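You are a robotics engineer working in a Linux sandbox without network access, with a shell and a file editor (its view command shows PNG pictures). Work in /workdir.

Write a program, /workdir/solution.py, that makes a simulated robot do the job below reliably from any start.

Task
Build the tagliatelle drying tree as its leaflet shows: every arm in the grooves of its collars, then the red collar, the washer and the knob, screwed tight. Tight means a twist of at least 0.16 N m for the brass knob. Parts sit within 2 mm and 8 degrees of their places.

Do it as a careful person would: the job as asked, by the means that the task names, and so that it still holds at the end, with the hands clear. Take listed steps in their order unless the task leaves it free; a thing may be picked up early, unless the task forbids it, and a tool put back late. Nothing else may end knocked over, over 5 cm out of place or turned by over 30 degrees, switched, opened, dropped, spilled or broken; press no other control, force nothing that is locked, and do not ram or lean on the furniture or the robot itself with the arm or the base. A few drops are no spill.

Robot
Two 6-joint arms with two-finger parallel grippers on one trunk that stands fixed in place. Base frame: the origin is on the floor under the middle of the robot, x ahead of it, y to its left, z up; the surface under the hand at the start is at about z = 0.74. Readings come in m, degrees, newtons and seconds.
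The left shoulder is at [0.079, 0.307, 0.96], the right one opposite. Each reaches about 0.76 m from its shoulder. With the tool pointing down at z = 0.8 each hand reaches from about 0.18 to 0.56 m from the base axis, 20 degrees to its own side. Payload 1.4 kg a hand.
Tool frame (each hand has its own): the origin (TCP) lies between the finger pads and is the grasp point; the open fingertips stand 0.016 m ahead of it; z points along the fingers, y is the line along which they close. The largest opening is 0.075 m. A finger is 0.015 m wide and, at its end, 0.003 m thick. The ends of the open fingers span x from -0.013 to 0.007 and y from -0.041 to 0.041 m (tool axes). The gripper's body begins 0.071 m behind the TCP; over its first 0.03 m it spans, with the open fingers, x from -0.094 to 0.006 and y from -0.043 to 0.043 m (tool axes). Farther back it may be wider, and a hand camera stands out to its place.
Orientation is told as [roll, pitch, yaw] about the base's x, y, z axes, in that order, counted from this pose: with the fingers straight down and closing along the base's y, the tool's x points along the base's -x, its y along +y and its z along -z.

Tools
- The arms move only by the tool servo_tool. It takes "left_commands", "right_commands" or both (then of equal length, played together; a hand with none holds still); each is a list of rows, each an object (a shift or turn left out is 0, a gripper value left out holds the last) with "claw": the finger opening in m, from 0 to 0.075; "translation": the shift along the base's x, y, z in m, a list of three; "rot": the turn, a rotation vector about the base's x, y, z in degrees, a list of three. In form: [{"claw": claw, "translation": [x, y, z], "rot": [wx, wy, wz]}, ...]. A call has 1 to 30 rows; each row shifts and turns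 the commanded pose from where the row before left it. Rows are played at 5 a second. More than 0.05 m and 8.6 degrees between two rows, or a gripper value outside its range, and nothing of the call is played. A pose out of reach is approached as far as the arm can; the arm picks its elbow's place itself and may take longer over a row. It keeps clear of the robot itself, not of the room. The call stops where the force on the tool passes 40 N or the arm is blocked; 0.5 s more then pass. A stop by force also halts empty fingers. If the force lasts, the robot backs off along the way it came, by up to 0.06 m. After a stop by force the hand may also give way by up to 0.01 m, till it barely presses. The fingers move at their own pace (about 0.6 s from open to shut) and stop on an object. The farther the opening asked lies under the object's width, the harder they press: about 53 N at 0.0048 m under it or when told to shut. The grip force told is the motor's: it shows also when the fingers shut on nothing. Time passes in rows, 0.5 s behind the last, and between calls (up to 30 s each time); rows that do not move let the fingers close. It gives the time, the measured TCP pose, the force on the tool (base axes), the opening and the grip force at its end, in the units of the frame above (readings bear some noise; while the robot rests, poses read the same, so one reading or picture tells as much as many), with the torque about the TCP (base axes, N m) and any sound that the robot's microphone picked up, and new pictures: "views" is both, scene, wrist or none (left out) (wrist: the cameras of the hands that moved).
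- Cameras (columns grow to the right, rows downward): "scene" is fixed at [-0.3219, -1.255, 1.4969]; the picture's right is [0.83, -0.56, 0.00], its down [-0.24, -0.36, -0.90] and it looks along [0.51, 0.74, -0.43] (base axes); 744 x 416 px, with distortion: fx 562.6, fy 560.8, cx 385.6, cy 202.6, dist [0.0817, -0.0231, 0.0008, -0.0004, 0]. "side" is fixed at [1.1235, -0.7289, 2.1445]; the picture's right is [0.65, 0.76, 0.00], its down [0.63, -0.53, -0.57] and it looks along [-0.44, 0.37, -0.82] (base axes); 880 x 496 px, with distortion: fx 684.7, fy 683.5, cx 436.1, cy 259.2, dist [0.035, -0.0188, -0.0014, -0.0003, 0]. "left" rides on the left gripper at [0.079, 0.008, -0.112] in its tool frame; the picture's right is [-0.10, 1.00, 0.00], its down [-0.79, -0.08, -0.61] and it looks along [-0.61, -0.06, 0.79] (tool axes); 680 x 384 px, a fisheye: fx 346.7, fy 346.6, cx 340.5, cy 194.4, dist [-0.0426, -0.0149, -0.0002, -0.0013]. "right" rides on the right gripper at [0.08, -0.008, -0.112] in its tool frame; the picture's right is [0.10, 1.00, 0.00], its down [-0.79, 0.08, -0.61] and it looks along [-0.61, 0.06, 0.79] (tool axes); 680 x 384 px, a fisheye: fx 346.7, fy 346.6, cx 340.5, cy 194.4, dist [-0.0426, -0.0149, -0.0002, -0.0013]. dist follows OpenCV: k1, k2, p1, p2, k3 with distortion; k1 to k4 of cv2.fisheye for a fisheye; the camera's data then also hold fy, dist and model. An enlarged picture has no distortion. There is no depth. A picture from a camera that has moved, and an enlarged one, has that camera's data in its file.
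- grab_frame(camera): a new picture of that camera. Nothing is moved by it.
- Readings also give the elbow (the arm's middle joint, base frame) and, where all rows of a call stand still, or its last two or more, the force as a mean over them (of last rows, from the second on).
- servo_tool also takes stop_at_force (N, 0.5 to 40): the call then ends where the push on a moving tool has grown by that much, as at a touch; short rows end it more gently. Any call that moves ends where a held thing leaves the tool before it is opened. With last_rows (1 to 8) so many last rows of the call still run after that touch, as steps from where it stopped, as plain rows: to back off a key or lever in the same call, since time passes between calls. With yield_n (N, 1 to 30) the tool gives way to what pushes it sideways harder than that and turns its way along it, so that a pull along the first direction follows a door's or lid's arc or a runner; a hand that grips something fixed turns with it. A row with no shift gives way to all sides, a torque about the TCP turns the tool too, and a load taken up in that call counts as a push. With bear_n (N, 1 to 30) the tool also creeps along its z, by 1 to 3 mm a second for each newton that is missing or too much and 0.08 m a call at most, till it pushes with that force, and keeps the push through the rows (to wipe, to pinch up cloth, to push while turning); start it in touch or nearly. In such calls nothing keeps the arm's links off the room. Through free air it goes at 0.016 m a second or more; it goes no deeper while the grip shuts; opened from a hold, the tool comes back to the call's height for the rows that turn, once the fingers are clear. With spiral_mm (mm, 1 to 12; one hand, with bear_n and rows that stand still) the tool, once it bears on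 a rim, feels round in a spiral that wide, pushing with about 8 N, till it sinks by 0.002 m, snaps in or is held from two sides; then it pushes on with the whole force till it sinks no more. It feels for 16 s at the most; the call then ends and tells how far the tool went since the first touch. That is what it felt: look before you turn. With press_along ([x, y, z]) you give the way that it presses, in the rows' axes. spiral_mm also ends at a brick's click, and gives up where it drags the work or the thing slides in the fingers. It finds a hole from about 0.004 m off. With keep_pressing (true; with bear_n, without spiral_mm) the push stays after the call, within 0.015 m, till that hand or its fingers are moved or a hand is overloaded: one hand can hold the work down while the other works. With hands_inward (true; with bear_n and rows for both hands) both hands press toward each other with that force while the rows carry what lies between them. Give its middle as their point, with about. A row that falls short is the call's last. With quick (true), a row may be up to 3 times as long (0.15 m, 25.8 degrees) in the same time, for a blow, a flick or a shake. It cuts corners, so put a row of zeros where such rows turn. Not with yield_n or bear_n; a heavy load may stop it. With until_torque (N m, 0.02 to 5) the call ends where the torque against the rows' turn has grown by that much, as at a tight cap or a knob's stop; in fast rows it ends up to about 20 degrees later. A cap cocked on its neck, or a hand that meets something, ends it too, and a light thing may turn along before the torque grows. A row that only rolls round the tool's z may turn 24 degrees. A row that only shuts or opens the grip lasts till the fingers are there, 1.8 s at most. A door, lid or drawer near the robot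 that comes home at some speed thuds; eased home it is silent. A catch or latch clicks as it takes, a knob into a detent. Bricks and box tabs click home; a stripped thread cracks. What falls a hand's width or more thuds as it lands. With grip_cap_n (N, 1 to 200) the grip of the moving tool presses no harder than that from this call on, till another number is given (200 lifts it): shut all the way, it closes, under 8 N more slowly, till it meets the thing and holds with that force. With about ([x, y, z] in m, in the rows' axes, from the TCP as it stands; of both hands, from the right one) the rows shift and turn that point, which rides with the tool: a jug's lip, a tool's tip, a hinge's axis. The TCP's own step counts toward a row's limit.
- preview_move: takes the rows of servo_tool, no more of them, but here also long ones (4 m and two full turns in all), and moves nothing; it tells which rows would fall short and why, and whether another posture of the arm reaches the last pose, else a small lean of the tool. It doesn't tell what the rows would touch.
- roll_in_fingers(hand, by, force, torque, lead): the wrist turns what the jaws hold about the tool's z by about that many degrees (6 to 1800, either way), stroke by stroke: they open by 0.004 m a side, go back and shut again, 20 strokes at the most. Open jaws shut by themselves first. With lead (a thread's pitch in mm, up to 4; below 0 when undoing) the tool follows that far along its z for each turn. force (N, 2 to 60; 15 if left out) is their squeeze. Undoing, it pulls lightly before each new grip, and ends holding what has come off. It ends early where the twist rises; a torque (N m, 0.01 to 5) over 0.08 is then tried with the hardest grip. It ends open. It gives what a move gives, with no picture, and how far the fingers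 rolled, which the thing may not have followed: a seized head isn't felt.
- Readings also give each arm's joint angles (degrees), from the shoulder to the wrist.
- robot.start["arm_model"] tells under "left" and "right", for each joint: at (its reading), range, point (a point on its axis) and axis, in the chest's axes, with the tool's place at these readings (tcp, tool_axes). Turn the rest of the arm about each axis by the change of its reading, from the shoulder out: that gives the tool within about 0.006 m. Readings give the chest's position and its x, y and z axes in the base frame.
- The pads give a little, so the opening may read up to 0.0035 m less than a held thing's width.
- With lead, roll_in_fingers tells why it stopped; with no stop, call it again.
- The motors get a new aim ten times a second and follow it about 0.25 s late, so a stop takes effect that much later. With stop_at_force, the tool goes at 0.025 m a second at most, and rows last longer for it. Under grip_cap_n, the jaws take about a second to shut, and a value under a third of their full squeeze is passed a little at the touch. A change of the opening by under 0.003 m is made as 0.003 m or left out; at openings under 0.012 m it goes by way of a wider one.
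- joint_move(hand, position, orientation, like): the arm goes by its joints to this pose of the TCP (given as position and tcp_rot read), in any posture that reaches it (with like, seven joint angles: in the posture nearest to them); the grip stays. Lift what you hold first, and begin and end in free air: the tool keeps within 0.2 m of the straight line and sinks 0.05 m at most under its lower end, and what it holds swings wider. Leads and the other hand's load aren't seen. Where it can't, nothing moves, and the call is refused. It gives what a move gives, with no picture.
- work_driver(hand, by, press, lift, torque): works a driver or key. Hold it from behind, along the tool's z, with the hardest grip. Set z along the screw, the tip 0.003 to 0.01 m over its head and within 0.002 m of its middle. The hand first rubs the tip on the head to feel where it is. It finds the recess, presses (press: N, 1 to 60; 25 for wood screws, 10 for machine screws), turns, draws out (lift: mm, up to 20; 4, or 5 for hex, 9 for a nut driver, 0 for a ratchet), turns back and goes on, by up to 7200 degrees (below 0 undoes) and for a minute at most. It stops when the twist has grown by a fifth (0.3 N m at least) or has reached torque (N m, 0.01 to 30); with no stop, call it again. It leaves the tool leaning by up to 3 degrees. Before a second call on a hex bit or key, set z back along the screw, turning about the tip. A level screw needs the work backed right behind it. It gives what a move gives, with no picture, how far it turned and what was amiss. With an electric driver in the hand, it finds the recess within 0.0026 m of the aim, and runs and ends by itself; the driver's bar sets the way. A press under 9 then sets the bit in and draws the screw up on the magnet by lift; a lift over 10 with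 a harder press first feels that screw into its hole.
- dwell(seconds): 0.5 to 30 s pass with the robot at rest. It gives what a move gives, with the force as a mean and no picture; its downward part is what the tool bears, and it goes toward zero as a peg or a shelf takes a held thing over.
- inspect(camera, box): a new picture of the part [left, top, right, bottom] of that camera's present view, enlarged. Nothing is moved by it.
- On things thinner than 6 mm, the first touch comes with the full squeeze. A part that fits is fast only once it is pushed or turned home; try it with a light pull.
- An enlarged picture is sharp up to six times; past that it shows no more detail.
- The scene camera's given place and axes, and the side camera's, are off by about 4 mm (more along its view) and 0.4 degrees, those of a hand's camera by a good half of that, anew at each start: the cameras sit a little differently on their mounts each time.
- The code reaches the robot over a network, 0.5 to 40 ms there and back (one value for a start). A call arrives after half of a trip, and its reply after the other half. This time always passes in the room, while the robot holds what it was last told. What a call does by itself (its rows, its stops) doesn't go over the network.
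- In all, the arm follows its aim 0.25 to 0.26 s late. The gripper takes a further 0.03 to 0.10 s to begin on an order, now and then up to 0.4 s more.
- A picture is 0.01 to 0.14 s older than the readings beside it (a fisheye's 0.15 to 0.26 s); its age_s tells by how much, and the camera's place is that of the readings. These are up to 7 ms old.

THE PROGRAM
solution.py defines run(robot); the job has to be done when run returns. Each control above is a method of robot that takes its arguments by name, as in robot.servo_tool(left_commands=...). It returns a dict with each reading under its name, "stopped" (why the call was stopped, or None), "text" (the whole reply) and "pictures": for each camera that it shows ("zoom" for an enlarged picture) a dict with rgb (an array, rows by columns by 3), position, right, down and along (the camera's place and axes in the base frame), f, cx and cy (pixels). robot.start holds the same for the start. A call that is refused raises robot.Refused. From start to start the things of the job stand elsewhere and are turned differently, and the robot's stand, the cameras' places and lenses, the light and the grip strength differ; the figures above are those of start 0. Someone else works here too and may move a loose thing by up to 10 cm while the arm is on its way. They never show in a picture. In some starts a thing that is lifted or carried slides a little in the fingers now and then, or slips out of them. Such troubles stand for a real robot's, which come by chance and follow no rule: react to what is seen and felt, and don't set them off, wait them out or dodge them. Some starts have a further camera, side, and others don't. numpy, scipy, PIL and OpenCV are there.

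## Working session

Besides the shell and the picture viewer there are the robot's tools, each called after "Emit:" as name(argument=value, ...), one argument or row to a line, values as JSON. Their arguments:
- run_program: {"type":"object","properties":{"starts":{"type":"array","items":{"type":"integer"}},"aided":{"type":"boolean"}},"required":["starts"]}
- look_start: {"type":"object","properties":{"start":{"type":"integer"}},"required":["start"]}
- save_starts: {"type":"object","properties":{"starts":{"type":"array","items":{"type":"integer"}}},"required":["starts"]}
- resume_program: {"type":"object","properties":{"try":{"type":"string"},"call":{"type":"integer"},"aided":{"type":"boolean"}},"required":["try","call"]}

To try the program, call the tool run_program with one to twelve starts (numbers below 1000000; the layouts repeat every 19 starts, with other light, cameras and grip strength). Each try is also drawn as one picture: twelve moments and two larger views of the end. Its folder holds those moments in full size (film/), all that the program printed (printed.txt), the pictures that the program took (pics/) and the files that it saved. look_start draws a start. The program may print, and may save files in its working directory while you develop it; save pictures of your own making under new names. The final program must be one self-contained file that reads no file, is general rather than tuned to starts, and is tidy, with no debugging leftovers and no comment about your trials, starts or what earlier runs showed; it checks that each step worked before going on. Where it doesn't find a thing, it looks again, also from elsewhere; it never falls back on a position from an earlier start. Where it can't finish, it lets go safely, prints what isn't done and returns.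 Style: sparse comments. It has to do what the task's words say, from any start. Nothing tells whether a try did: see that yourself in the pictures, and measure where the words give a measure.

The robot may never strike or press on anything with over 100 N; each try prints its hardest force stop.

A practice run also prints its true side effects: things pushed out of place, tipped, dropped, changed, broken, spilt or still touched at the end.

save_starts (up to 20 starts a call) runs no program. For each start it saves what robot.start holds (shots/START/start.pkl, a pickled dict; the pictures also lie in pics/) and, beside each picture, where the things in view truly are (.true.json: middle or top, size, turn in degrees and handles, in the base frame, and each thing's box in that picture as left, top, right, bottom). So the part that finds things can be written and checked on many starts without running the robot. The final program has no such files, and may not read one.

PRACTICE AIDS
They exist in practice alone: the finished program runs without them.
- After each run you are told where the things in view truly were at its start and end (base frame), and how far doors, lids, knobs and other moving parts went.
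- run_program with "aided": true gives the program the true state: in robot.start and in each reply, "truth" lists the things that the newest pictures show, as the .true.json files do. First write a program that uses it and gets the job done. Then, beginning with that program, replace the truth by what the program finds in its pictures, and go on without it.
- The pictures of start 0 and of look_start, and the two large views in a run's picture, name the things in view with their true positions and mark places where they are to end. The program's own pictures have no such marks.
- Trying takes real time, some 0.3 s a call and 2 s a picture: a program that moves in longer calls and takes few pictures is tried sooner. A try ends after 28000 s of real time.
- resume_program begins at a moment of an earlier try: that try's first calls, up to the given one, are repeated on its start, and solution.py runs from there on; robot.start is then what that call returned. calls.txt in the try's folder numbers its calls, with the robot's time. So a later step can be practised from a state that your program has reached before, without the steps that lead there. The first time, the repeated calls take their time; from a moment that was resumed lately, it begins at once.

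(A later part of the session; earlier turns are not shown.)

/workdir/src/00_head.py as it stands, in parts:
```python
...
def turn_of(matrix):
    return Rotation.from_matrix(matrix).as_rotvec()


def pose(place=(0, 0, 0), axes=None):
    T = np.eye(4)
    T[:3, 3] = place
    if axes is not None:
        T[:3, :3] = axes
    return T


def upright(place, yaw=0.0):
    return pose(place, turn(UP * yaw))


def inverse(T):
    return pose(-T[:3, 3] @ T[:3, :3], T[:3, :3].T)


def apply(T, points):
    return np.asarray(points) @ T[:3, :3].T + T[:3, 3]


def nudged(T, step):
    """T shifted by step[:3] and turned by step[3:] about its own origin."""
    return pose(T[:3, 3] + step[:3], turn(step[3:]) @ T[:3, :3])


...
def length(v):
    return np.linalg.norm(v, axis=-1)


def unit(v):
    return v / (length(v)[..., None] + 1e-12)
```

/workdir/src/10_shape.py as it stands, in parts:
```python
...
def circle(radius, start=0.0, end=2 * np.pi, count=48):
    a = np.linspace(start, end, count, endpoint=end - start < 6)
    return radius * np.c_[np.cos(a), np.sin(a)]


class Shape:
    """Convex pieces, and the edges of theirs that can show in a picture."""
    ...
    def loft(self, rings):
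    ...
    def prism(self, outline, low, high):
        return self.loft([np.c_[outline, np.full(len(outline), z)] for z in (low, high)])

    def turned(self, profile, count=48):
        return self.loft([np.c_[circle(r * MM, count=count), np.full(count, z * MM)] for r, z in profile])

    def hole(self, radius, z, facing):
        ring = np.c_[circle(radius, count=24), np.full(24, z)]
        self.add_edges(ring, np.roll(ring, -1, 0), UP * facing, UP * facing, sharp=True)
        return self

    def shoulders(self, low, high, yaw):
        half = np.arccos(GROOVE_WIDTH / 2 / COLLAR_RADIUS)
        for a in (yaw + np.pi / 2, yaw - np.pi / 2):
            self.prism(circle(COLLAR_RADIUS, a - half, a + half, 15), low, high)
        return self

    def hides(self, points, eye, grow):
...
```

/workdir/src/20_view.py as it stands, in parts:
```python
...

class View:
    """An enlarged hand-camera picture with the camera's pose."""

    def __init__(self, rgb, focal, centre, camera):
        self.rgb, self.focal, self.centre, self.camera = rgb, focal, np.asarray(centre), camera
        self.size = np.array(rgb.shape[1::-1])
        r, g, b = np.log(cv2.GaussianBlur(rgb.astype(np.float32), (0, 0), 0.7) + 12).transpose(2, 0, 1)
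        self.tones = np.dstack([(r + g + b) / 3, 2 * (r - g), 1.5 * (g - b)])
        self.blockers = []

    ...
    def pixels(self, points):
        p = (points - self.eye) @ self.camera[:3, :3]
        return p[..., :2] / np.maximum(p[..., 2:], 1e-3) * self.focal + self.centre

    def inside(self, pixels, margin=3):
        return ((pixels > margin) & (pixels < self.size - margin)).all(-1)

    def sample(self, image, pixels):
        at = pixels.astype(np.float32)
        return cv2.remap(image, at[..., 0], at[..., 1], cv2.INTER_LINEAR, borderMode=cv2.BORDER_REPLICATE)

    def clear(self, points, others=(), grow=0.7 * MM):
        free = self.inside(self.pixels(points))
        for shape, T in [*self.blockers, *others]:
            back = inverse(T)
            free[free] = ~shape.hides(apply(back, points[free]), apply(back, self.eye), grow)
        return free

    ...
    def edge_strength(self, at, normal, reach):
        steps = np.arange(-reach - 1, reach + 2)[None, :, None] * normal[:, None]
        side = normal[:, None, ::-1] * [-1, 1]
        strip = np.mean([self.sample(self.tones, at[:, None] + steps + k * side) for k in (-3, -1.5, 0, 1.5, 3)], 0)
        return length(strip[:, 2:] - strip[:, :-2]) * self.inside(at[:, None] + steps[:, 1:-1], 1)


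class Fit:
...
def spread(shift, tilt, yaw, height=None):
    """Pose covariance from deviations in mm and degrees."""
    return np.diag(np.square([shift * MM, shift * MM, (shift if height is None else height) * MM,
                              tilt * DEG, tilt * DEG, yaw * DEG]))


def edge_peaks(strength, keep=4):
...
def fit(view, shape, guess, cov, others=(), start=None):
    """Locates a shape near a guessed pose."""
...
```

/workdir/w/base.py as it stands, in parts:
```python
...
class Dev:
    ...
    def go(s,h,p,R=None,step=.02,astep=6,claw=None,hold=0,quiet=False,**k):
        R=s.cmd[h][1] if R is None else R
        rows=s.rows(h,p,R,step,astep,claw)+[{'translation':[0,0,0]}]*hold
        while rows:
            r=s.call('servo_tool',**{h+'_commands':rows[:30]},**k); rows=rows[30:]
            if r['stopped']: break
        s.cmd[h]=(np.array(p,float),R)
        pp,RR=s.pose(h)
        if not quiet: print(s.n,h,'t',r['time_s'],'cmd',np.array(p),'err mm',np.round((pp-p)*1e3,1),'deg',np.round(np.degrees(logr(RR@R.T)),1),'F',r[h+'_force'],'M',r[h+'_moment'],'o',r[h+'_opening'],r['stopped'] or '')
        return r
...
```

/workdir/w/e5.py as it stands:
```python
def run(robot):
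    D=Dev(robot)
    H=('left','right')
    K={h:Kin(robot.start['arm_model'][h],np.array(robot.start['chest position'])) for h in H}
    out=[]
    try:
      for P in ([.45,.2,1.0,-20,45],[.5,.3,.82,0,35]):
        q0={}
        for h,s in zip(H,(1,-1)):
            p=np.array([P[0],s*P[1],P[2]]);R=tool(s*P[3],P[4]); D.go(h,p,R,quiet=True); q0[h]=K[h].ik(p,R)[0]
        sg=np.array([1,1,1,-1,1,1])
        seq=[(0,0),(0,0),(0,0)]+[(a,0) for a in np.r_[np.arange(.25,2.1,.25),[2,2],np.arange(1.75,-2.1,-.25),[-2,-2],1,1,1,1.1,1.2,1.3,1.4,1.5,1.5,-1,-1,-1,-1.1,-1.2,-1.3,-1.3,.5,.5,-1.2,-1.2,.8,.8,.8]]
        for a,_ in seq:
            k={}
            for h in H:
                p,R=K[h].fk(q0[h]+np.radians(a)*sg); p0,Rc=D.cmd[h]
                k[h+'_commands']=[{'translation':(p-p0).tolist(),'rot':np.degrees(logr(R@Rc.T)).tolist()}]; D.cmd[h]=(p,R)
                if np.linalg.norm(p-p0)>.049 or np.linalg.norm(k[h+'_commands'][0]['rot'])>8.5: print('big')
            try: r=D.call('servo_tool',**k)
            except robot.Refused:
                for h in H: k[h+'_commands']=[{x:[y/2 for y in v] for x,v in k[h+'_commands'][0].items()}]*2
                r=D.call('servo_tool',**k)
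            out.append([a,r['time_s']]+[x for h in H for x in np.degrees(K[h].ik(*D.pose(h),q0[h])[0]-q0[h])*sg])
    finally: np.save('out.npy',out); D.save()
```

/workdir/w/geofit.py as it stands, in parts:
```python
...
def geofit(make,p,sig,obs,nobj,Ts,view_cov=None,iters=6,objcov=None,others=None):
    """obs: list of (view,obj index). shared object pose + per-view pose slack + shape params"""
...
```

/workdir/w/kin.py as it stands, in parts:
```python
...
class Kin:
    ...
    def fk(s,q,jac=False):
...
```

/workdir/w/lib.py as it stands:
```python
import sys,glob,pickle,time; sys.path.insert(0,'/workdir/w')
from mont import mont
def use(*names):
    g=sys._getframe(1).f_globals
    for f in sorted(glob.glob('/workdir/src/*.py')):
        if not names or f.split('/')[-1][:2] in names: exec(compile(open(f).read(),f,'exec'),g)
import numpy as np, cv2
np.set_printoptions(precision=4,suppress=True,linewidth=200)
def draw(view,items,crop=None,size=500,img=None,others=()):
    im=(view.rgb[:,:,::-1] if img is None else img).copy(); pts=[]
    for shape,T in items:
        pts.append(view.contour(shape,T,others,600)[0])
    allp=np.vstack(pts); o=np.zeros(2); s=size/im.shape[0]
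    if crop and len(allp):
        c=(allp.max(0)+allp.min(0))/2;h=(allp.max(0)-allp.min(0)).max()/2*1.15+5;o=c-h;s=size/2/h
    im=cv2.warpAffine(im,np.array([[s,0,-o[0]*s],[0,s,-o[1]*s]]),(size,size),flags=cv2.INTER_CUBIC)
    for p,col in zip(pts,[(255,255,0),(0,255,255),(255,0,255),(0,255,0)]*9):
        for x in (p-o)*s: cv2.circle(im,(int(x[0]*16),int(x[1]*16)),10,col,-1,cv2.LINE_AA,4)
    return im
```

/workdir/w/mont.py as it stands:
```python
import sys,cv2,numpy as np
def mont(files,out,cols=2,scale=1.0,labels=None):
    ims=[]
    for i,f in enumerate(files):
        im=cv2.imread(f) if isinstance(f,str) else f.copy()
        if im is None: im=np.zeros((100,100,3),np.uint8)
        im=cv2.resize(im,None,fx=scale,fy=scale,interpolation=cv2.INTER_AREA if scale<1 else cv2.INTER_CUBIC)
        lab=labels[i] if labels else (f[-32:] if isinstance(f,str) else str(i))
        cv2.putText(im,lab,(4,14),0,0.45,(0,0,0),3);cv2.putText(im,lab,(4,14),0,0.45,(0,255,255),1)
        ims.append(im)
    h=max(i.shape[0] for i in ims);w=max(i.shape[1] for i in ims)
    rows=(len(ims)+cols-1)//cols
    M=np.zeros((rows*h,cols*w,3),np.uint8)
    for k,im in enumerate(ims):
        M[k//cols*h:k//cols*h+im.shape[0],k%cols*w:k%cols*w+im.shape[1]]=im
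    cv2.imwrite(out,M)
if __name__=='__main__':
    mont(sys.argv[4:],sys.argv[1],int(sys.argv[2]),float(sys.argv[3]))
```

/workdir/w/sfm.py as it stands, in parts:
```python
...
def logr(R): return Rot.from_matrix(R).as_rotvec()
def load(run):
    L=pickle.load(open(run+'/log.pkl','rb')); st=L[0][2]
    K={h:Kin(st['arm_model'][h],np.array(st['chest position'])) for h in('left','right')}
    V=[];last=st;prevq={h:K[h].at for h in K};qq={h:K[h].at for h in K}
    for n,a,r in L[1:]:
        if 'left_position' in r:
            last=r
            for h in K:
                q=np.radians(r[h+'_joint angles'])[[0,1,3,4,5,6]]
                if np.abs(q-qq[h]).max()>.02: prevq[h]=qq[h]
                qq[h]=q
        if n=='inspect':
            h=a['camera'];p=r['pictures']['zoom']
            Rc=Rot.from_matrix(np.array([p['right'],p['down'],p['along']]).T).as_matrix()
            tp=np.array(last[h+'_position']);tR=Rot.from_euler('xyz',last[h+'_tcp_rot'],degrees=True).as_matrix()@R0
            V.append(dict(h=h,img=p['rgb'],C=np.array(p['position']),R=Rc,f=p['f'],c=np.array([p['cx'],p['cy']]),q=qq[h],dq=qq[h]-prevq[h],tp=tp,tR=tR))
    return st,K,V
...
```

View /workdir/w/m1.png

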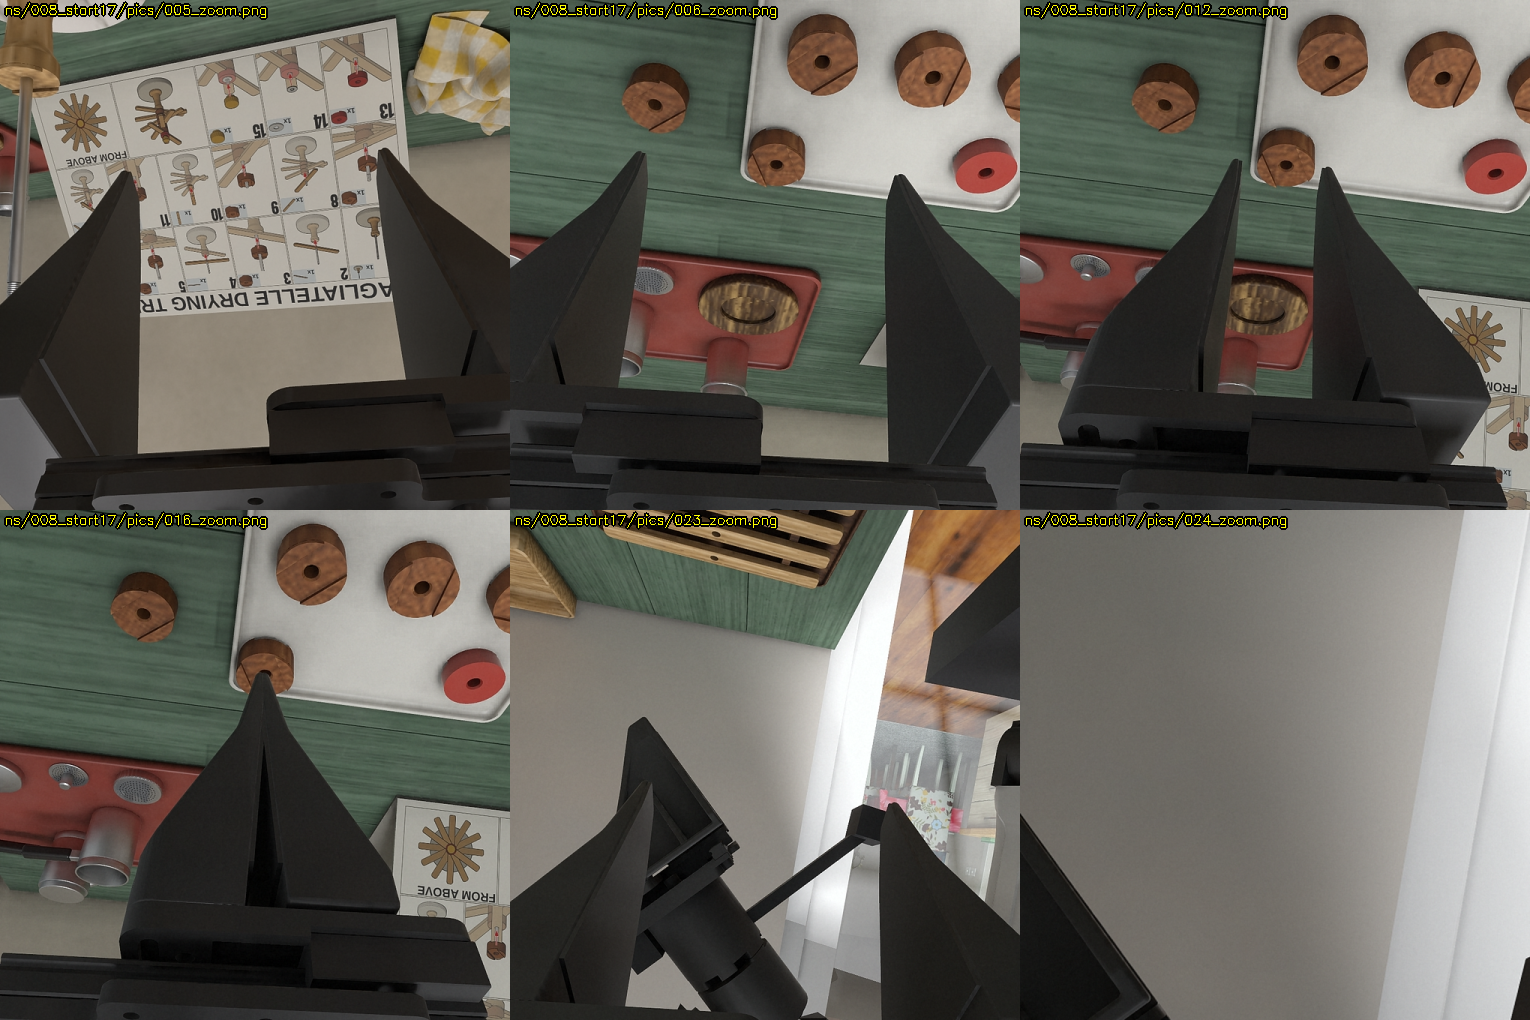

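```bash
cd /workdir; python3 - <<'EOF'
import cv2,numpy as np
def crop(f,x0,y0,w,s):
    im=cv2.imread(f)[y0:y0+w,x0:x0+w]; im=(255*(im/255.)**.55).astype(np.uint8); return cv2.resize(im,(s,s),interpolation=cv2.INTER_CUBIC)
d='runs/008_start17/pics/'
cv2.imwrite('w/m1.png',np.hstack([crop(d+'023_zoom.png',110,260,260,600),crop(d+'012_zoom.png',230,190,260,600),crop(d+'006_zoom.png',420,200,260,600)]))
EOF
```

```text
(no output)
```

View /workdir/w/m1.png

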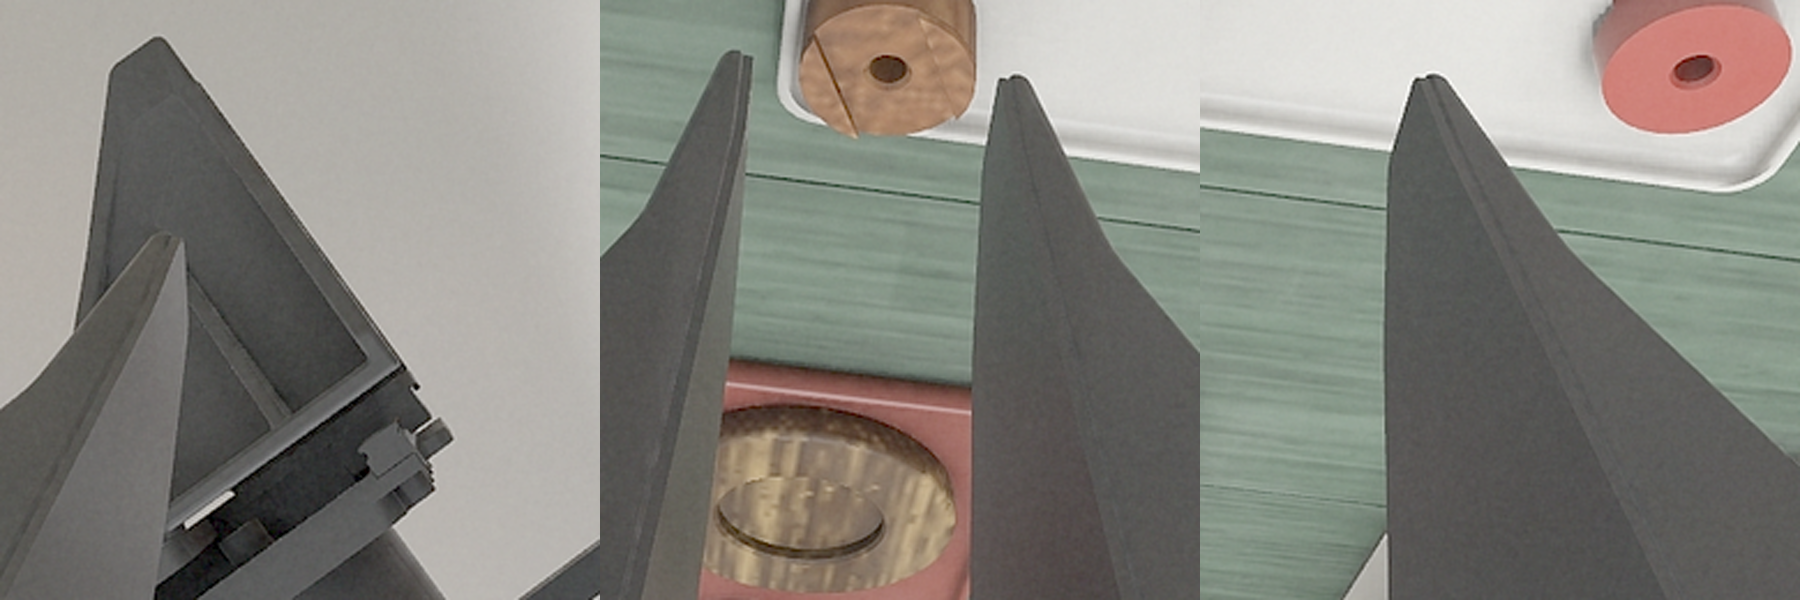

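```bash
cd /workdir; cat > w/geo3.py <<'EOF'
from lib import *
use('00','10','20')
import glob
R0=np.diag([-1.,1,-1])
def fingers(p,w):
    s=Shape()
    for sg in(1,-1):
        rings=[]
        for z,xn,xf,yi,yo in np.reshape(p,(3,5))[::-1]:
            r=np.array([[xn,yi,z],[xn,yo,z],[xf,yo,z],[xf,yi,z]])*MM+[0,w/2,0]
            rings.append((r*[1,sg,1])[::sg])
        s.loft(rings)
    return s
obs=[];cams=[]
for run in sorted(glob.glob('runs/008_*')):
    L=pickle.load(open(run+'/log.pkl','rb'))[:15]
    for n,a,r in L:
        if 'left_position' in r: last=r
        if n=='inspect':
            h=a['camera'];p=r['pictures']['zoom']
            Tt=pose(last[h+'_position'],Rotation.from_euler('xyz',last[h+'_tcp_rot'],degrees=True).as_matrix()@R0)
            C=inverse(Tt)@pose(p['position'],Rotation.from_matrix(np.array([p['right'],p['down'],p['along']]).T).as_matrix())
            if (run,h) not in cams: cams.append((run,h));print(run,h,C[:3,3]*1e3,np.degrees(turn_of(C[:3,:3])))
            v=View(p['rgb'],p['f'],[p['cx'],p['cy']],C);v.size=np.array([680,470])
            obs.append((v,cams.index((run,h)),last[h+'_opening']))
print([o[2] for o in obs[:8]])
p=np.array([16,6,-8,0,3.3, -3,6,-19,0,6.5, -55,6,-62,3,28.]);sig=np.array([.5,1,3,.2,1, 4,1,4,.5,2, .01,2,8,3,5.])
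Ts=[]
for c in range(len(cams)):
    v,_,w=[o for o in obs if o[1]==c][0];Ts.append(fit(v,fingers(p,w),np.eye(4),spread(3,.3,.3)).T)
p0=p.copy();m=15;objcov=spread(2.5,.25,.25)
for it in range(12):
    n=m+6*len(cams);H=np.zeros((n,n));g=np.zeros(n);sup=[]
    for v,o,w in obs:
        S=fingers(p,w);dS=[(fingers(p+.05*e,w).edges-S.edges)/.05 for e in np.eye(m)]
        T=Ts[o];eye=apply(inverse(T),v.eye)
        a,b,n1,n2=S.edges.transpose(1,0,2);f1,f2=((eye-a)*n1).sum(1)>0,((eye-a)*n2).sum(1)>0
        seen=length(np.cross(unit(a-eye),unit(b-eye)))*(f1!=f2);tot=np.cumsum(seen);at=(np.arange(900)+.5)/900*tot[-1];k=np.searchsorted(tot,at);fr=((tot[k]-at)/(seen[k]+1e-12))[:,None]
        P=b[k]+(a[k]-b[k])*fr;keep=~S.hides(P,eye,-.1*MM)&v.clear(apply(T,P));P,k,fr=P[keep],k[keep],fr[keep]
        W=apply(T,P);px=v.pixels(W);nr=unit(v.pixels(apply(T,P+1e-5*unit(b-a)[k]))-px)[:,::-1]*[-1,1]
        sl=np.stack([((v.pixels(W+1e-6*e)-px)*nr).sum(1) for e in np.eye(3)],1)/1e-6
        J6=np.c_[sl,np.cross(W-T[:3,3],sl)];Jp=np.stack([((d[k,1]*(1-fr)+d[k,0]*fr)@T[:3,:3].T*sl).sum(1) for d in dS],1)
        width=max(1,10*.7**it)
        off,wt=edge_peaks(v.edge_strength(px,nr,int(3*width)+2));like=wt*np.exp(-.5*(off/width)**2);sh=like/(like.sum(1,keepdims=True)+.25)*.3/width**2
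        J=np.c_[Jp,J6];ix=np.r_[:m,m+6*o+np.arange(6)]
        H[np.ix_(ix,ix)]+=(J*sh.sum(1)[:,None]).T@J;g[ix]+=J.T@(sh*off).sum(1);sup.append(like.max(1).mean())
    pw=np.r_[1/sig**2,np.tile(1/np.diag(objcov),len(cams))]
    d=np.linalg.solve(H+np.diag(pw),g-pw*np.r_[p-p0,np.ravel([gap(a,np.eye(4)) for a in Ts])])
    p+=d[:m];Ts=[nudged(T,d[m+6*o:m+6*o+6]) for o,T in enumerate(Ts)]
print(p.reshape(3,5).round(2),np.mean(sup))
G=np.array([gap(T,np.eye(4)) for T in Ts]);print(np.c_[G[:,:3]*1e3,np.degrees(G[:,3:])].round(2));print(G.mean(0)*1e3)
cv2.imwrite('w/m1.png',np.hstack([draw(v,[(fingers(p,w),Ts[o])],True,600) for v,o,w in (obs[1],obs[4],obs[7])]))
EOF
python3 w/geo3.py
```

```text
runs/008_start17 left [  79.2644    6.785  -112.7892] [-28.4314 -31.3111  91.799 ]
runs/008_start17 right [  80.4234   -7.433  -112.3184] [-30.6104 -27.661   81.1558]
runs/008_start24 left [  78.9262    9.3327 -112.5968] [-28.4358 -31.3096  91.7223]
runs/008_start24 right [  77.9409   -8.7954 -111.9247] [-30.5417 -27.7192  81.0866]
runs/008_start36 left [  79.5737    8.6105 -112.7705] [-28.5512 -31.4828  91.8825]
runs/008_start36 right [  78.0495   -7.9212 -112.114 ] [-30.7446 -27.752   81.1243]
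runs/008_start43 left [  80.0592    7.7195 -113.2898] [-28.4221 -31.2389  91.8304]
runs/008_start43 right [  79.1671   -6.381  -111.8899] [-30.5834 -27.6801  81.0907]
runs/008_start55 left [  78.9314    9.2438 -112.6474] [-28.3969 -31.3581  91.837 ]
runs/008_start55 right [  77.8919   -8.0924 -111.7838] [-30.5293 -27.6604  81.231 ]
runs/008_start62 left [  79.6975    8.657  -113.0295] [-28.5202 -31.4071  91.6895]
runs/008_start62 right [  77.9875   -8.0254 -111.7391] [-30.631  -27.7934  80.9882]
[0.075, 0.075, 0.05, 0.05, 0.024, 0.024, 0.0, 0.0]
[[ 16.97   5.35  -7.21   0.01   2.83]
 [-12.53   6.95 -31.19   0.67   6.89]
 [-55.     8.98 -56.61   1.96  22.87]] 0.633407951549549
[[-0.98 -1.66 -0.75  0.42  0.11 -0.14]
 [-0.07  1.91 -1.93 -0.2  -0.01  0.3 ]
 [-2.48  1.71  1.14  0.08  0.21 -0.21]
 [-4.43 -1.03  1.99 -0.17  0.09 -0.21]
 [ 1.79 -0.92 -4.06  0.5   0.03  0.64]
 [-0.57  0.94 -3.19 -0.58 -0.48 -0.06]
 [-0.74 -1.35 -4.29  0.51  0.05  0.16]
 [ 2.28  1.93 -1.15 -0.32  0.13  0.17]
 [ 2.8   3.05 -4.19  0.28  0.13 -0.06]
 [-0.34 -4.12 -2.13 -0.26  0.09  0.02]
 [ 3.79 -0.53 -6.02  0.43 -0.3   0.46]
 [ 1.86  2.89 -3.3  -0.04  0.22 -0.13]]
[ 0.2425  0.2353 -2.3221  0.9292  0.4089  1.3433]
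```

View /workdir/w/m1.png

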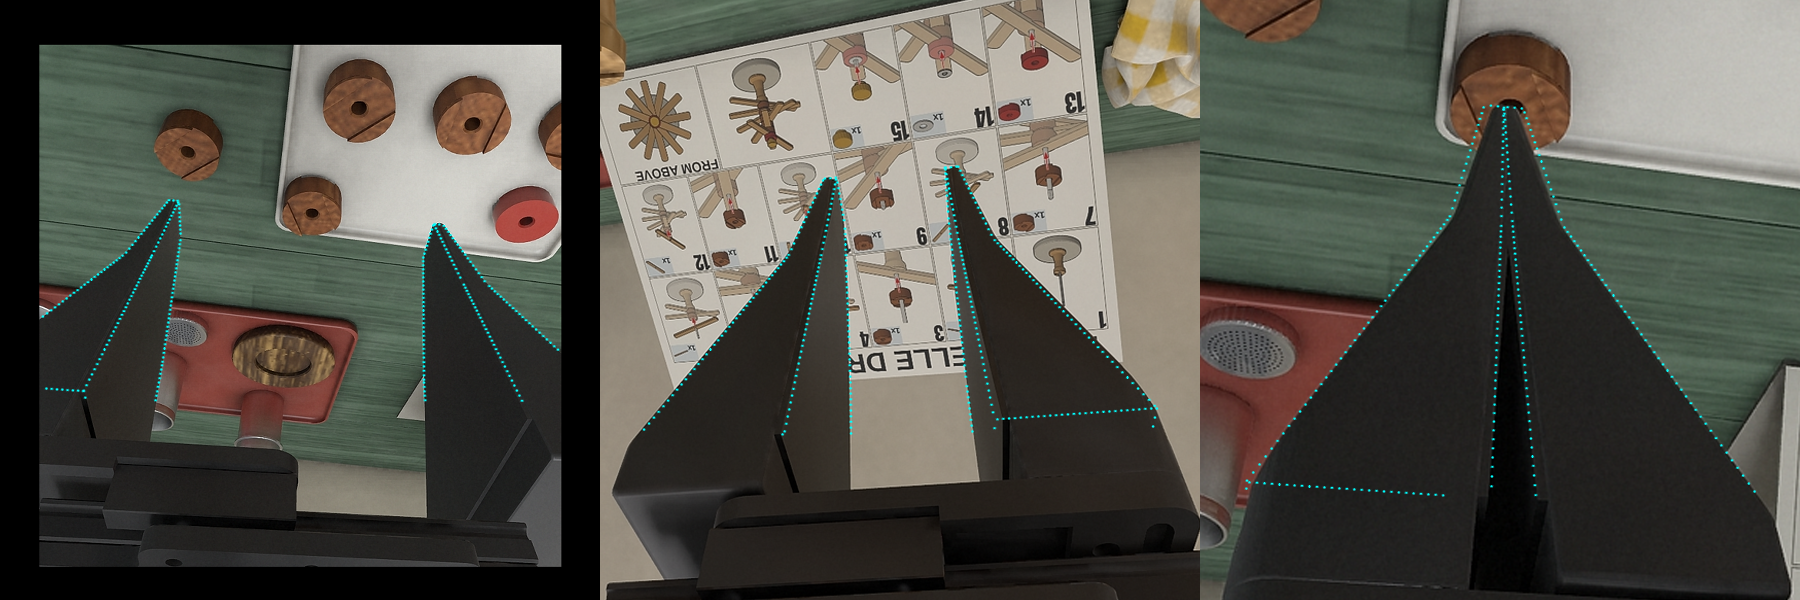

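```bash
cd /workdir; sed -i 's/^            obs.append((v,cams/            if last[h+"_opening"]>.01: obs.append((v,cams/; s/(obs\[1\],obs\[4\],obs\[7\])/(obs[1],obs[4],obs[11])/; s/;print(run,h,C.*$//' w/geo3.py; python3 w/geo3.py
```

```text
[0.075, 0.075, 0.05, 0.05, 0.024, 0.024, 0.0751, 0.0751]
[[ 14.98   6.04  -6.4   -0.01   2.75]
 [-11.23   5.82 -28.32   0.58   7.56]
 [-55.     6.26 -72.74   5.    25.4 ]] 0.8555655453136405
[[-1.52 -1.68  0.86  0.23  0.18 -0.09]
 [-0.69  1.89 -0.06 -0.11  0.07  0.09]
 [-3.06  1.65  2.93 -0.15  0.24 -0.25]
 [-5.02 -0.97  3.75  0.09  0.13 -0.15]
 [ 1.29 -1.05 -2.27  0.14 -0.03  0.43]
 [-1.17  0.98 -1.42 -0.36 -0.4  -0.1 ]
 [-1.34 -1.46 -2.43  0.18  0.05  0.  ]
 [ 1.74  1.9   0.67 -0.21  0.13  0.01]
 [ 2.04  3.02 -1.97  0.1  -0.02  0.09]
 [-0.92 -4.09 -0.22 -0.12  0.03  0.03]
 [ 3.38 -0.7  -4.65 -0.08 -0.12  0.09]
 [ 1.3   2.95 -1.46  0.21  0.19 -0.13]]
[-0.3312  0.2026 -0.5228 -0.1047  0.651   0.0464]
```

View /workdir/w/m1.png

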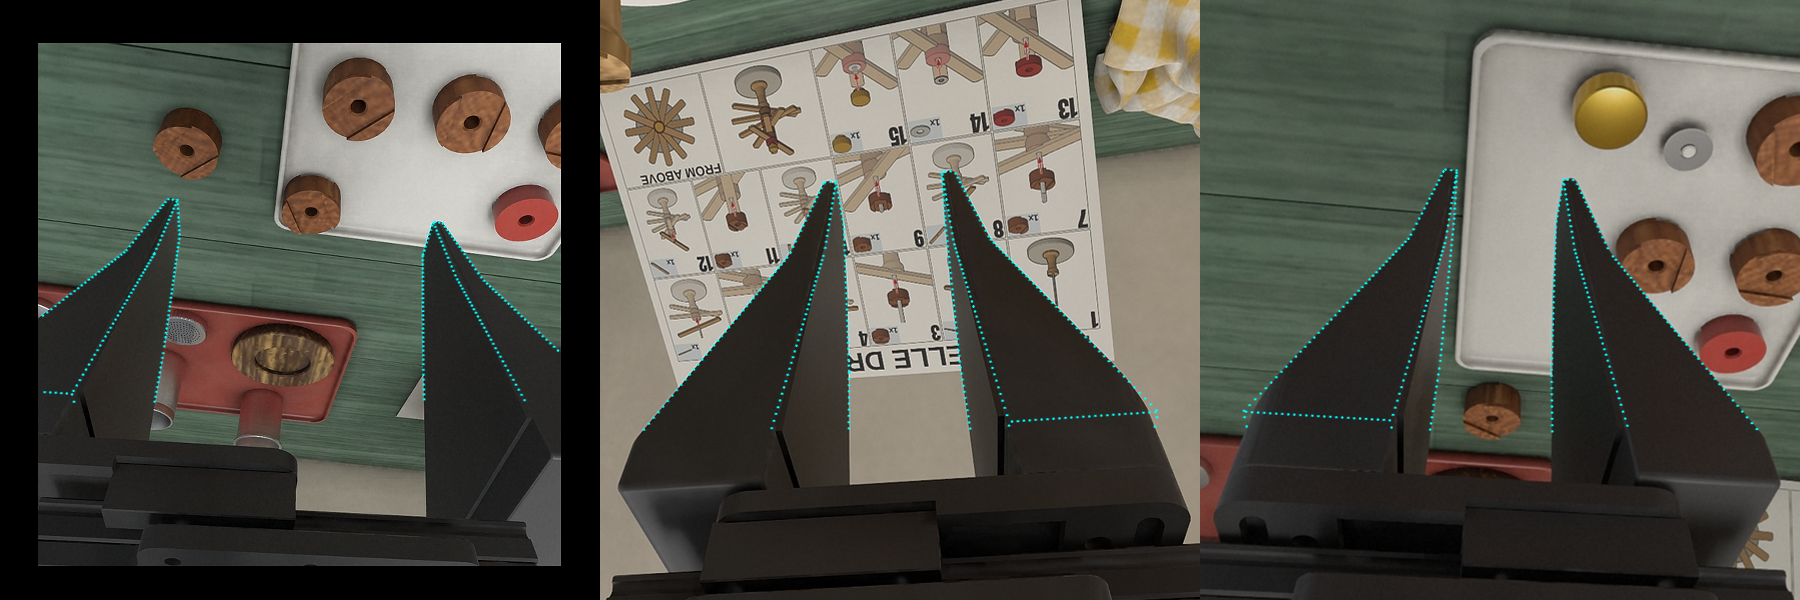

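```bash
cd /workdir; python3 w/kfit2.py runs/005_start17 runs/005_start5 2>&1 | grep -A2 ' all ' | cut -c1-190; python3 - <<'EOF'
import pickle
L=pickle.load(open('/workdir/runs/008_start17/log.pkl','rb'))
p=L[0][2]['pictures']['right'];print({k:v for k,v in p.items() if k!='rgb'})
for n,a,r in L[3:5]:
    print(n,a,r['text'][:900]);print({k:v for k,v in r['pictures'].get('zoom',{}).items() if k!='rgb'})
EOF
```

```text
runs/005_start17 right all rms mm [0.23 0.43 0.21] deg [0.05 0.06 0.1 ] raw [-0.16  0.09  2.85 -1.24 -2.83  1.66]
    base [ 0.27 -1.07  0.  ] [-9.83  1.37  0.71] -0.0014 cam [ 1.37 -2.2  -0.28] [ 0.06 -0.05  0.02]
    offs [ 0.37  0.71  0.03 -2.64  1.17 -1.81] grav [ 0.    0.03  0.01  0.32  0.92 -0.01] back [-0.1  -0.03 -0.03 -0.04 -0.09 -0.07]
--
runs/005_start17 left all rms mm [0.13 0.25 0.18] deg [0.03 0.04 0.06] raw [-1.45 -0.23  1.45 -0.79 -0.99 -0.62]
    base [ 0.12 -1.12  0.  ] [-1.89  0.86 -2.22] -0.0002 cam [ 1.49  1.1  -1.56] [-0.31 -0.12 -0.01]
    offs [-0.45  0.32  0.32 -0.48 -1.59 -0.76] grav [ 0.    0.04 -0.06  0.35  0.52 -0.  ] back [-0.12 -0.04 -0.   -0.   -0.1  -0.05]
--
runs/005_start5 right all rms mm [0.4  0.41 0.5 ] deg [0.06 0.11 0.09] raw [ 2.31 -2.97 -5.72 -2.38  5.17 -0.24]
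    base [-0.13 -1.12  0.  ] [25.7   3.39 -3.64] -0.0073 cam [-2.9   1.18  5.47] [-0.04 -0.05 -0.02]
    offs [0.21 0.7  0.72 5.3  1.3  0.17] grav [-0.    0.04 -0.11  0.67  0.86 -0.01] back [-0.13 -0.09  0.   -0.   -0.12 -0.09]
--
runs/005_start5 left all rms mm [0.2  0.34 0.24] deg [0.05 0.06 0.09] raw [-0.16 -1.76  4.99  2.13 -3.27  0.55]
    base [ 0.06 -0.56 -0.  ] [-12.64  -5.81   2.55] -0.0016 cam [ 0.24  3.   -2.58] [ 0.08 -0.25 -0.06]
    offs [ 0.42  0.47  0.3  -3.41  2.58 -0.03] grav [ 0.    0.03 -0.07  0.35  0.31  0.  ] back [-0.11 -0.03 -0.01 -0.   -0.14 -0.09]
{'position': array([ 0.226 , -0.1368,  1.0859]), 'right': array([-0.1093,  0.994 ,  0.0104]), 'down': array([0.7885, 0.0803, 0.6098]), 'along': array([ 0.6053,  0.0749, -0.7924]), 'f': 346.7, 'cx': 340.5, 'cy': 194.4, 'fy': 346.6, 'dist': array([-0.0426, -0.0149, -0.0002, -0.0013]), 'model': 'fisheye', 'age_s': 0.212}
servo_tool {'left_commands': [{'claw': 0.075}, {'claw': 0.075}, {'claw': 0.075}, {'claw': 0.075}], 'right_commands': [{'claw': 0.075}, {'claw': 0.075}, {'claw': 0.075}, {'claw': 0.075}]} time_s: 6.9
left_position: [0.3597, 0.1971, 0.9995]
left_tcp_rot: [-0.7, -39.0, -9.8]
left_force: [3.8, -1.9, 2.4]
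left_mean force: [3.94, -2.96, 3.31]
left_moment: [-0.01, 0.15, 0.0]
left_opening: 0.075
left_grasp_force: 0.1
left_joint angles: [21.1, -15.6, 0.0, 119.3, 37.8, 96.4, 8.8]
left_elbow: [0.0121, 0.3179, 1.2139]
right_position: [0.3598, -0.3302, 0.9328]
right_tcp_rot: [-0.7, -9.9, -0.5]
right_force: [2.4, 0.3, 2.3]
right_mean force: [2.69, 0.41, 1.86]
right_moment: [-0.03, 0.09, -0.05]
right_opening: 0.075
right_grasp_force: 0.1
right_joint angles: [-5.2, 7.7, 0.0, 106.3, 56.2, 89.9, -4.6]
right_elbow: [0.1149, -0.3048, 1.2219]
left joints allow a turn about the tool's z of: [130.0, -110.0]
right joints allow a turn about the tool's z of: [130.0, -120.0]
chest position: [-0.0, -0.0002, 0.96]
chest axes: [[1.0, 0.0, 0.0], [0.0, 1.0, 0.0], [0.0, 0.0, 1.0]]
head pan, tilt: [7.9, 
{}
inspect {'camera': 'left', 'box': [190, 60, 490, 360]} 1.89 times; it has an f, cx and cy of its own
{'position': array([0.2305, 0.2277, 1.0372]), 'right': array([0.2514, 0.9664, 0.0525]), 'down': array([ 0.2113, -0.1077,  0.9715]), 'along': array([ 0.9445, -0.2332, -0.2314]), 'f': 654.6, 'cx': 341.2, 'cy': 298.6, 'age_s': 0.249}
```

```bash
cd /workdir; cat > w/a2.py <<'EOF'
from sfm import *
np.set_printoptions(precision=3)
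L=pickle.load(open('runs/007_start5/log.pkl','rb'));st=L[0][2]
h='right';K=Kin(st['arm_model'][h],np.array(st['chest position']))
E=[]
for n,a,r in L[1:]:
    q=np.radians(r[h+'_joint angles'])[[0,1,3,4,5,6]];p,R,J,P=K.fk(q,True)
    Rr=Rot.from_euler('xyz',r[h+'_tcp_rot'],degrees=True).as_matrix()@R0
    E.append(np.r_[(r[h+'_position']-p)*1e3,np.degrees(logr(Rr@R.T)),(r[h+'_elbow']-P[2])*1e3,np.array(r['chest position'])*1e3])
E=np.array(E);print(E.mean(0),E.std(0))
for n,a,r in L[11:22]: print(r[h+'_joint angles'],r[h+'_position'],r[h+'_tcp_rot'],r[h+'_elbow'],r['chest position'])
st,K,V=load('runs/005_start17')
V=[v for v in V if v['h']=='right']
for name,f in(('pose',lambda v:(v['tp'],v['tR'])),('joints',lambda v:K['right'].fk(v['q']))):
    D=np.array([np.r_[f(v)[1].T@(v['C']-f(v)[0])*1e3,np.degrees(logr(f(v)[1].T@v['R']@V[0]['R'].T@V[0]['tR']))] for v in V]);print(name,D.std(0))
EOF
cd w; python3 -c "import os;os.chdir('..');import sys;sys.path.insert(0,'w');exec(open('w/a2.py').read())"
```

```text
[ -0.152  -0.188   0.227   0.001   0.001   0.     -0.059  -0.173   0.236   0.1     0.2   959.8  ] [0.207 0.261 0.289 0.04  0.055 0.052 0.308 0.275 0.21  0.    0.    0.   ]
[14.0, -0.7, 0.0, 111.3, 25.1, 85.8, -3.9] [0.4491, -0.1937, 0.9916] [0.4, -44.5, 19.5] [0.076, -0.296, 1.2241] [0.0001, 0.0002, 0.9598]
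[14.4, -0.5, 0.0, 111.3, 25.1, 86.2, -3.7] [0.449, -0.192, 0.9898] [0.2, -44.2, 19.6] [0.0769, -0.2958, 1.2238] [0.0001, 0.0002, 0.9598]
[14.6, 0.0, 0.0, 111.5, 24.9, 86.3, -3.4] [0.4486, -0.1908, 0.9861] [0.5, -43.8, 19.2] [0.079, -0.2949, 1.2239] [0.0001, 0.0002, 0.9598]
[14.7, 0.0, 0.0, 111.5, 24.9, 86.6, -3.4] [0.4485, -0.1904, 0.986] [0.2, -43.8, 19.4] [0.079, -0.2949, 1.2239] [0.0001, 0.0002, 0.9598]
[14.7, 0.0, 0.0, 111.5, 24.9, 86.6, -3.4] [0.4485, -0.1904, 0.9859] [0.2, -43.7, 19.4] [0.079, -0.2949, 1.2239] [0.0001, 0.0002, 0.9598]
[14.7, 0.0, 0.0, 111.5, 24.9, 86.6, -3.4] [0.4485, -0.1905, 0.9858] [0.2, -43.7, 19.4] [0.079, -0.2949, 1.2239] [0.0001, 0.0002, 0.9598]
[14.5, 0.0, 0.0, 111.5, 24.9, 86.4, -3.4] [0.4489, -0.1916, 0.986] [0.3, -43.7, 19.2] [0.079, -0.2949, 1.2239] [0.0001, 0.0002, 0.9598]
[14.4, -0.1, 0.0, 111.5, 25.0, 86.4, -3.5] [0.449, -0.1924, 0.9863] [0.3, -43.8, 19.2] [0.079, -0.2949, 1.2239] [0.0001, 0.0002, 0.9598]
[14.3, -0.1, 0.0, 111.4, 25.0, 86.4, -3.5] [0.4491, -0.1928, 0.9864] [0.3, -43.8, 19.1] [0.079, -0.2949, 1.2239] [0.0001, 0.0002, 0.9598]
[14.2, -0.1, 0.0, 111.4, 25.0, 86.3, -3.8] [0.4496, -0.1935, 0.9869] [0.0, -43.8, 19.5] [0.079, -0.2949, 1.2239] [0.0001, 0.0002, 0.9598]
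[13.8, -0.1, 0.0, 111.4, 25.2, 86.2, -4.1] [0.4498, -0.1961, 0.9868] [-0.1, -43.7, 19.4] [0.079, -0.2949, 1.2239] [0.0001, 0.0002, 0.9598]
pose [0.56  0.48  0.314 0.033 0.031 0.024]
joints [0.573 0.452 0.362 0.034 0.036 0.046]
```

```bash
cd /workdir; cat > w/a2.py <<'EOF'
from sfm import *
np.set_printoptions(precision=2)
for run in('runs/008_start17','runs/006_start17','runs/005_start17'):
  st,K,V=load(run)
  V=[v for v in V if v['h']=='right'][:12]
  p=st['pictures']['right'];R=Rot.from_euler('xyz',st['right_tcp_rot'],degrees=True).as_matrix()@R0
  print(run,R.T@(p['position']-st['right_position'])*1e3)
  for v in V: print(v['tR'].T@(v['C']-v['tp'])*1e3,np.degrees(logr(v['tR'].T@v['R']@V[0]['R'].T@V[0]['tR'])),v['tp'])
EOF
python3 -c "import sys;sys.path.insert(0,'w');exec(open('w/a2.py').read())"
```

```text
runs/008_start17 [  80.6    -7.15 -112.1 ]
[  80.42   -7.43 -112.32] [-0.  0. -0.] [ 0.36 -0.33  0.93]
[  80.33   -7.46 -112.13] [-0.   -0.06 -0.04] [ 0.36 -0.33  0.93]
[  80.24   -7.38 -112.11] [ 0.   -0.05  0.02] [ 0.36 -0.33  0.93]
[  80.45   -7.12 -112.34] [ 0.02 -0.07 -0.02] [ 0.36 -0.33  0.93]
[  79.19   -6.67 -111.47] [ 0.11 -0.06 -0.05] [ 0.36 -0.03  1.08]
[  79.19   -6.67 -111.47] [ 0.11 -0.06 -0.05] [ 0.36 -0.03  1.08]
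runs/006_start17 [  80.6    -7.15 -112.1 ]
[  80.6    -7.15 -112.1 ] [ 0. -0. -0.] [ 0.31 -0.13  0.97]
[  79.51   -6.59 -112.43] [ 0.   -0.01 -0.01] [ 0.43 -0.05  0.88]
[  79.51   -6.59 -112.43] [ 0.   -0.01 -0.01] [ 0.43 -0.05  0.88]
[  79.51   -6.59 -112.43] [ 0.   -0.01 -0.01] [ 0.43 -0.05  0.88]
[  79.88   -6.51 -112.74] [-0.06 -0.01  0.04] [ 0.43 -0.04  0.92]
[  79.88   -6.51 -112.74] [-0.06 -0.02  0.04] [ 0.43 -0.04  0.92]
[  80.1    -6.35 -112.35] [ 0.05 -0.05  0.05] [ 0.43 -0.04  1.  ]
[  80.1    -6.35 -112.35] [ 0.05 -0.05  0.05] [ 0.43 -0.04  1.  ]
[  80.3    -7.01 -113.04] [ 0.01 -0.07  0.06] [ 0.33 -0.3   0.8 ]
[  80.3    -7.01 -113.04] [ 0.01 -0.07  0.06] [ 0.33 -0.3   0.8 ]
[  79.44   -7.01 -112.06] [-0.05 -0.45  0.04] [ 0.32 -0.3   0.78]
[  80.4    -7.08 -112.9 ] [-0.01 -0.06  0.05] [ 0.36 -0.17  0.8 ]
runs/005_start17 [  80.6    -7.15 -112.1 ]
[  79.24   -6.55 -112.04] [ 0.  0. -0.] [ 0.45 -0.38  0.88]
[  80.75   -6.8  -112.15] [-0.03 -0.01  0.05] [ 0.41 -0.33  0.9 ]
[  80.78   -7.67 -112.31] [-0.05  0.06  0.  ] [ 0.38 -0.15  0.99]
[  80.69   -7.64 -112.75] [0.01 0.   0.04] [ 0.34 -0.24  0.94]
[  80.35   -6.55 -112.44] [0.03 0.02 0.08] [ 0.48 -0.15  1.02]
[  80.74   -8.5  -112.84] [-0.08  0.03  0.04] [ 0.55 -0.2   0.97]
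[  80.13   -7.16 -112.57] [-0.07 -0.    0.01] [ 0.54 -0.36  0.97]
[  80.31   -7.12 -112.61] [-0.08  0.06  0.01] [ 0.55 -0.28  1.03]
[  80.56   -6.99 -112.25] [-0.03  0.    0.01] [ 0.48 -0.35  0.99]
[  80.13   -6.65 -112.  ] [-0.01 -0.01  0.01] [ 0.5  -0.23  0.87]
[  79.65   -6.82 -111.78] [-0.04 -0.04 -0.  ] [ 0.46 -0.33  0.91]
[  79.87   -6.51 -112.1 ] [ 0.02 -0.02  0.05] [ 0.38 -0.19  0.89]
```

```bash
cd /workdir; cat >> src/10_shape.py <<'EOF'
EOF
python3 - <<'EOF'
s=open('src/10_shape.py').read().rstrip('\n')
s+='''


def collar_shape(height, grooved):
    top = height - GROOVE_DEPTH * grooved
    shape = Shape().prism(circle(COLLAR_RADIUS), GROOVE_DEPTH, top).shoulders(0, GROOVE_DEPTH, 0)
    shape.hole(4.5 * MM, top - 1.2 * MM, 1, rim=(5.7 * MM, top))
    return shape.shoulders(top, height, TWIST) if grooved else shape


def arm_shape():
    corners = [circle(6.2 * MM, k * np.pi / 2, (k + 1) * np.pi / 2, 5) + np.multiply(side, [123.8 * MM, 5.8 * MM])
               for k, side in enumerate([(1, 1), (-1, 1), (-1, -1), (1, -1)])]
    return Shape().prism(np.vstack(corners), 0, 8 * MM).hole(4.6 * MM, 8 * MM, 1)


def foot_shape():
    shape = Shape().turned([(84, 0), (85, 1), (85, 19), (84.1, 21.1), (82, 22)], 72)
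    shape.turned([(29, 22), (29, 28), (19, 35), (13.8, 71), (16, 97), (21, 106), (21, 120)], 32)
    return shape.shoulders(FIRST_SEAT, FIRST_SEAT + GROOVE_DEPTH, 0).turned([(4, 120), (4, 271.7), (2.7, 273)], 24)


def finger_shape(opening):
    shape = Shape()
    for side in (1, -1):
        shape.loft([(np.array([[near, inner, z], [near, outer, z], [far, outer, z], [far, inner, z]]) * MM
                     + [0, opening / 2, 0])[::side] * [1, side, 1] for z, near, far, inner, outer in FINGER])
    return shape
'''
open('src/10_shape.py','w').write(s)
EOF
cat > w/geo4.py <<'EOF'
from lib import *
use('00','10','20')
from geofit import geofit
from sfm import load
def foot(p):
    s=Shape().turned([(85-p[14],0),(85,p[14]),(85,p[0]-p[1]),(85-.3*p[1],p[0]-.3*p[1]),(85-p[1],p[0])],96)
    s.turned([(p[2],p[0]),(p[2],p[3]),(p[4],p[5]),(p[6],p[7]),(p[8],p[9]),(p[12],p[10]),(p[12],p[11])])
    half=np.arccos(12.5/21)
    for a in (np.pi/2,-np.pi/2): s.prism(circle(p[12]*MM,a-half,a+half,15),p[11]*MM,(p[11]+p[15])*MM)
    s.turned([(p[13],p[11]),(p[13],271.7),(2.7,273)],24)
    return s
np.set_printoptions(precision=4)
p0=[22,3,29,28,19,35,13.8,71,16,97,106,120.,21,4,1,3]
for run in('runs/006_start17','runs/004_start17'):
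    st,K,V=load(run)
    views=[View(v['img'],v['f'],v['c'],pose(v['C'],v['R'])) for v in V]
    views=[views[i] for i in ((2,3,4,5,6,7,8) if '006' in run else (10,11,12,13))]
    if '006' in run: A=[];
    T=upright([.48,.004,.74],76*DEG);S=foot(p0)
    for v in views:
        if v.focal<800:
            f=fit(v,S,T,spread(4,2.5,2.5));f=fit(v,S,f.T,spread(2,.5,2));Tv=f.T;print(v.focal,f.support,gap(f.T,T))
        v.camera=T@inverse(Tv)@v.camera;A.append(v)
p,Ts,dv=geofit(foot,p0,[2]*12+[.01,.01,1,.01],[(v,0) for v in A],1,[T],view_cov=spread(1,.3,.3),iters=12,objcov=spread(.01,.01,.01))
cv2.imwrite('w/m1.png',np.vstack([np.hstack([draw(A[j],[(foot(p),nudged(Ts[0],dv[j]))],False,500) for j in r]) for r in((0,1,2),(4,8,6))]))
EOF
python3 - <<'EOF'
s=open('/workdir/src/20_view.py').read()
s=s.replace('''        r, g, b = np.log(cv2.GaussianBlur(rgb.astype(np.float32), (0, 0), 0.7) + 12).transpose(2, 0, 1)
        self.tones = np.dstack([(r + g + b) / 3, 2 * (r - g), 1.5 * (g - b)])
''','''        smooth = cv2.GaussianBlur(rgb.astype(np.float32), (0, 0), 0.7) + 12
        self.tones = np.dstack([smooth, cv2.GaussianBlur(smooth, (0, 0), 4)])
''')
s=s.replace('''        strip = np.mean([self.sample(self.tones, at[:, None] + steps + k * side) for k in (-3, -1.5, 0, 1.5, 3)], 0)
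        return length(strip[:, 2:] - strip[:, :-2]) * self.inside(at[:, None] + steps[:, 1:-1], 1)
''','''        strip = np.mean([self.sample(self.tones, at[:, None] + steps + k * side) for k in (-3, -1.5, 0, 1.5, 3)], 0)
        change = (strip[:, 2:, :3] - strip[:, :-2, :3]) / strip[:, 1:-1, 3:]
        return length(change @ CONTRAST) * self.inside(at[:, None] + steps[:, 1:-1], 1)
''')
s=s.replace('''class View:''','''CONTRAST = np.array([[1 / 3, 2, 0], [1 / 3, -2, 1.5], [1 / 3, 0, -1.5]])


class View:''')
open('/workdir/src/20_view.py','w').write(s)
EOF
python3 w/geo4.py
```

```text
428.6 0.7620381842578619 [-0.0072  0.0028 -0.0054  0.0247  0.048   0.0354]
428.6 0.7513230622865007 [-0.0093  0.0031 -0.0054  0.0276  0.0448  0.0216]
428.6 0.7096242779257262 [-0.0137  0.0038 -0.0065  0.036   0.0351 -0.0066]
321.2 0.7644636122991626 [-0.0059  0.0095 -0.0056  0.0292  0.0395  0.0497]
321.2 0.7619203379147536 [-0.0076  0.0066  0.0006  0.0427  0.0202 -0.0179]
params [ 23.74   4.11  29.91  29.51  19.46  35.12  14.05  67.62  15.88  93.86 105.65 118.91  20.99   3.98   1.03   3.  ] +- [0.3  0.29 0.07 0.29 0.25 1.33 0.05 0.46 0.08 0.42 0.41 0.27 0.01 0.01 0.37 0.01] support 0.68
    [0.48  0.004 0.74 ] 76.0 0.01
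```

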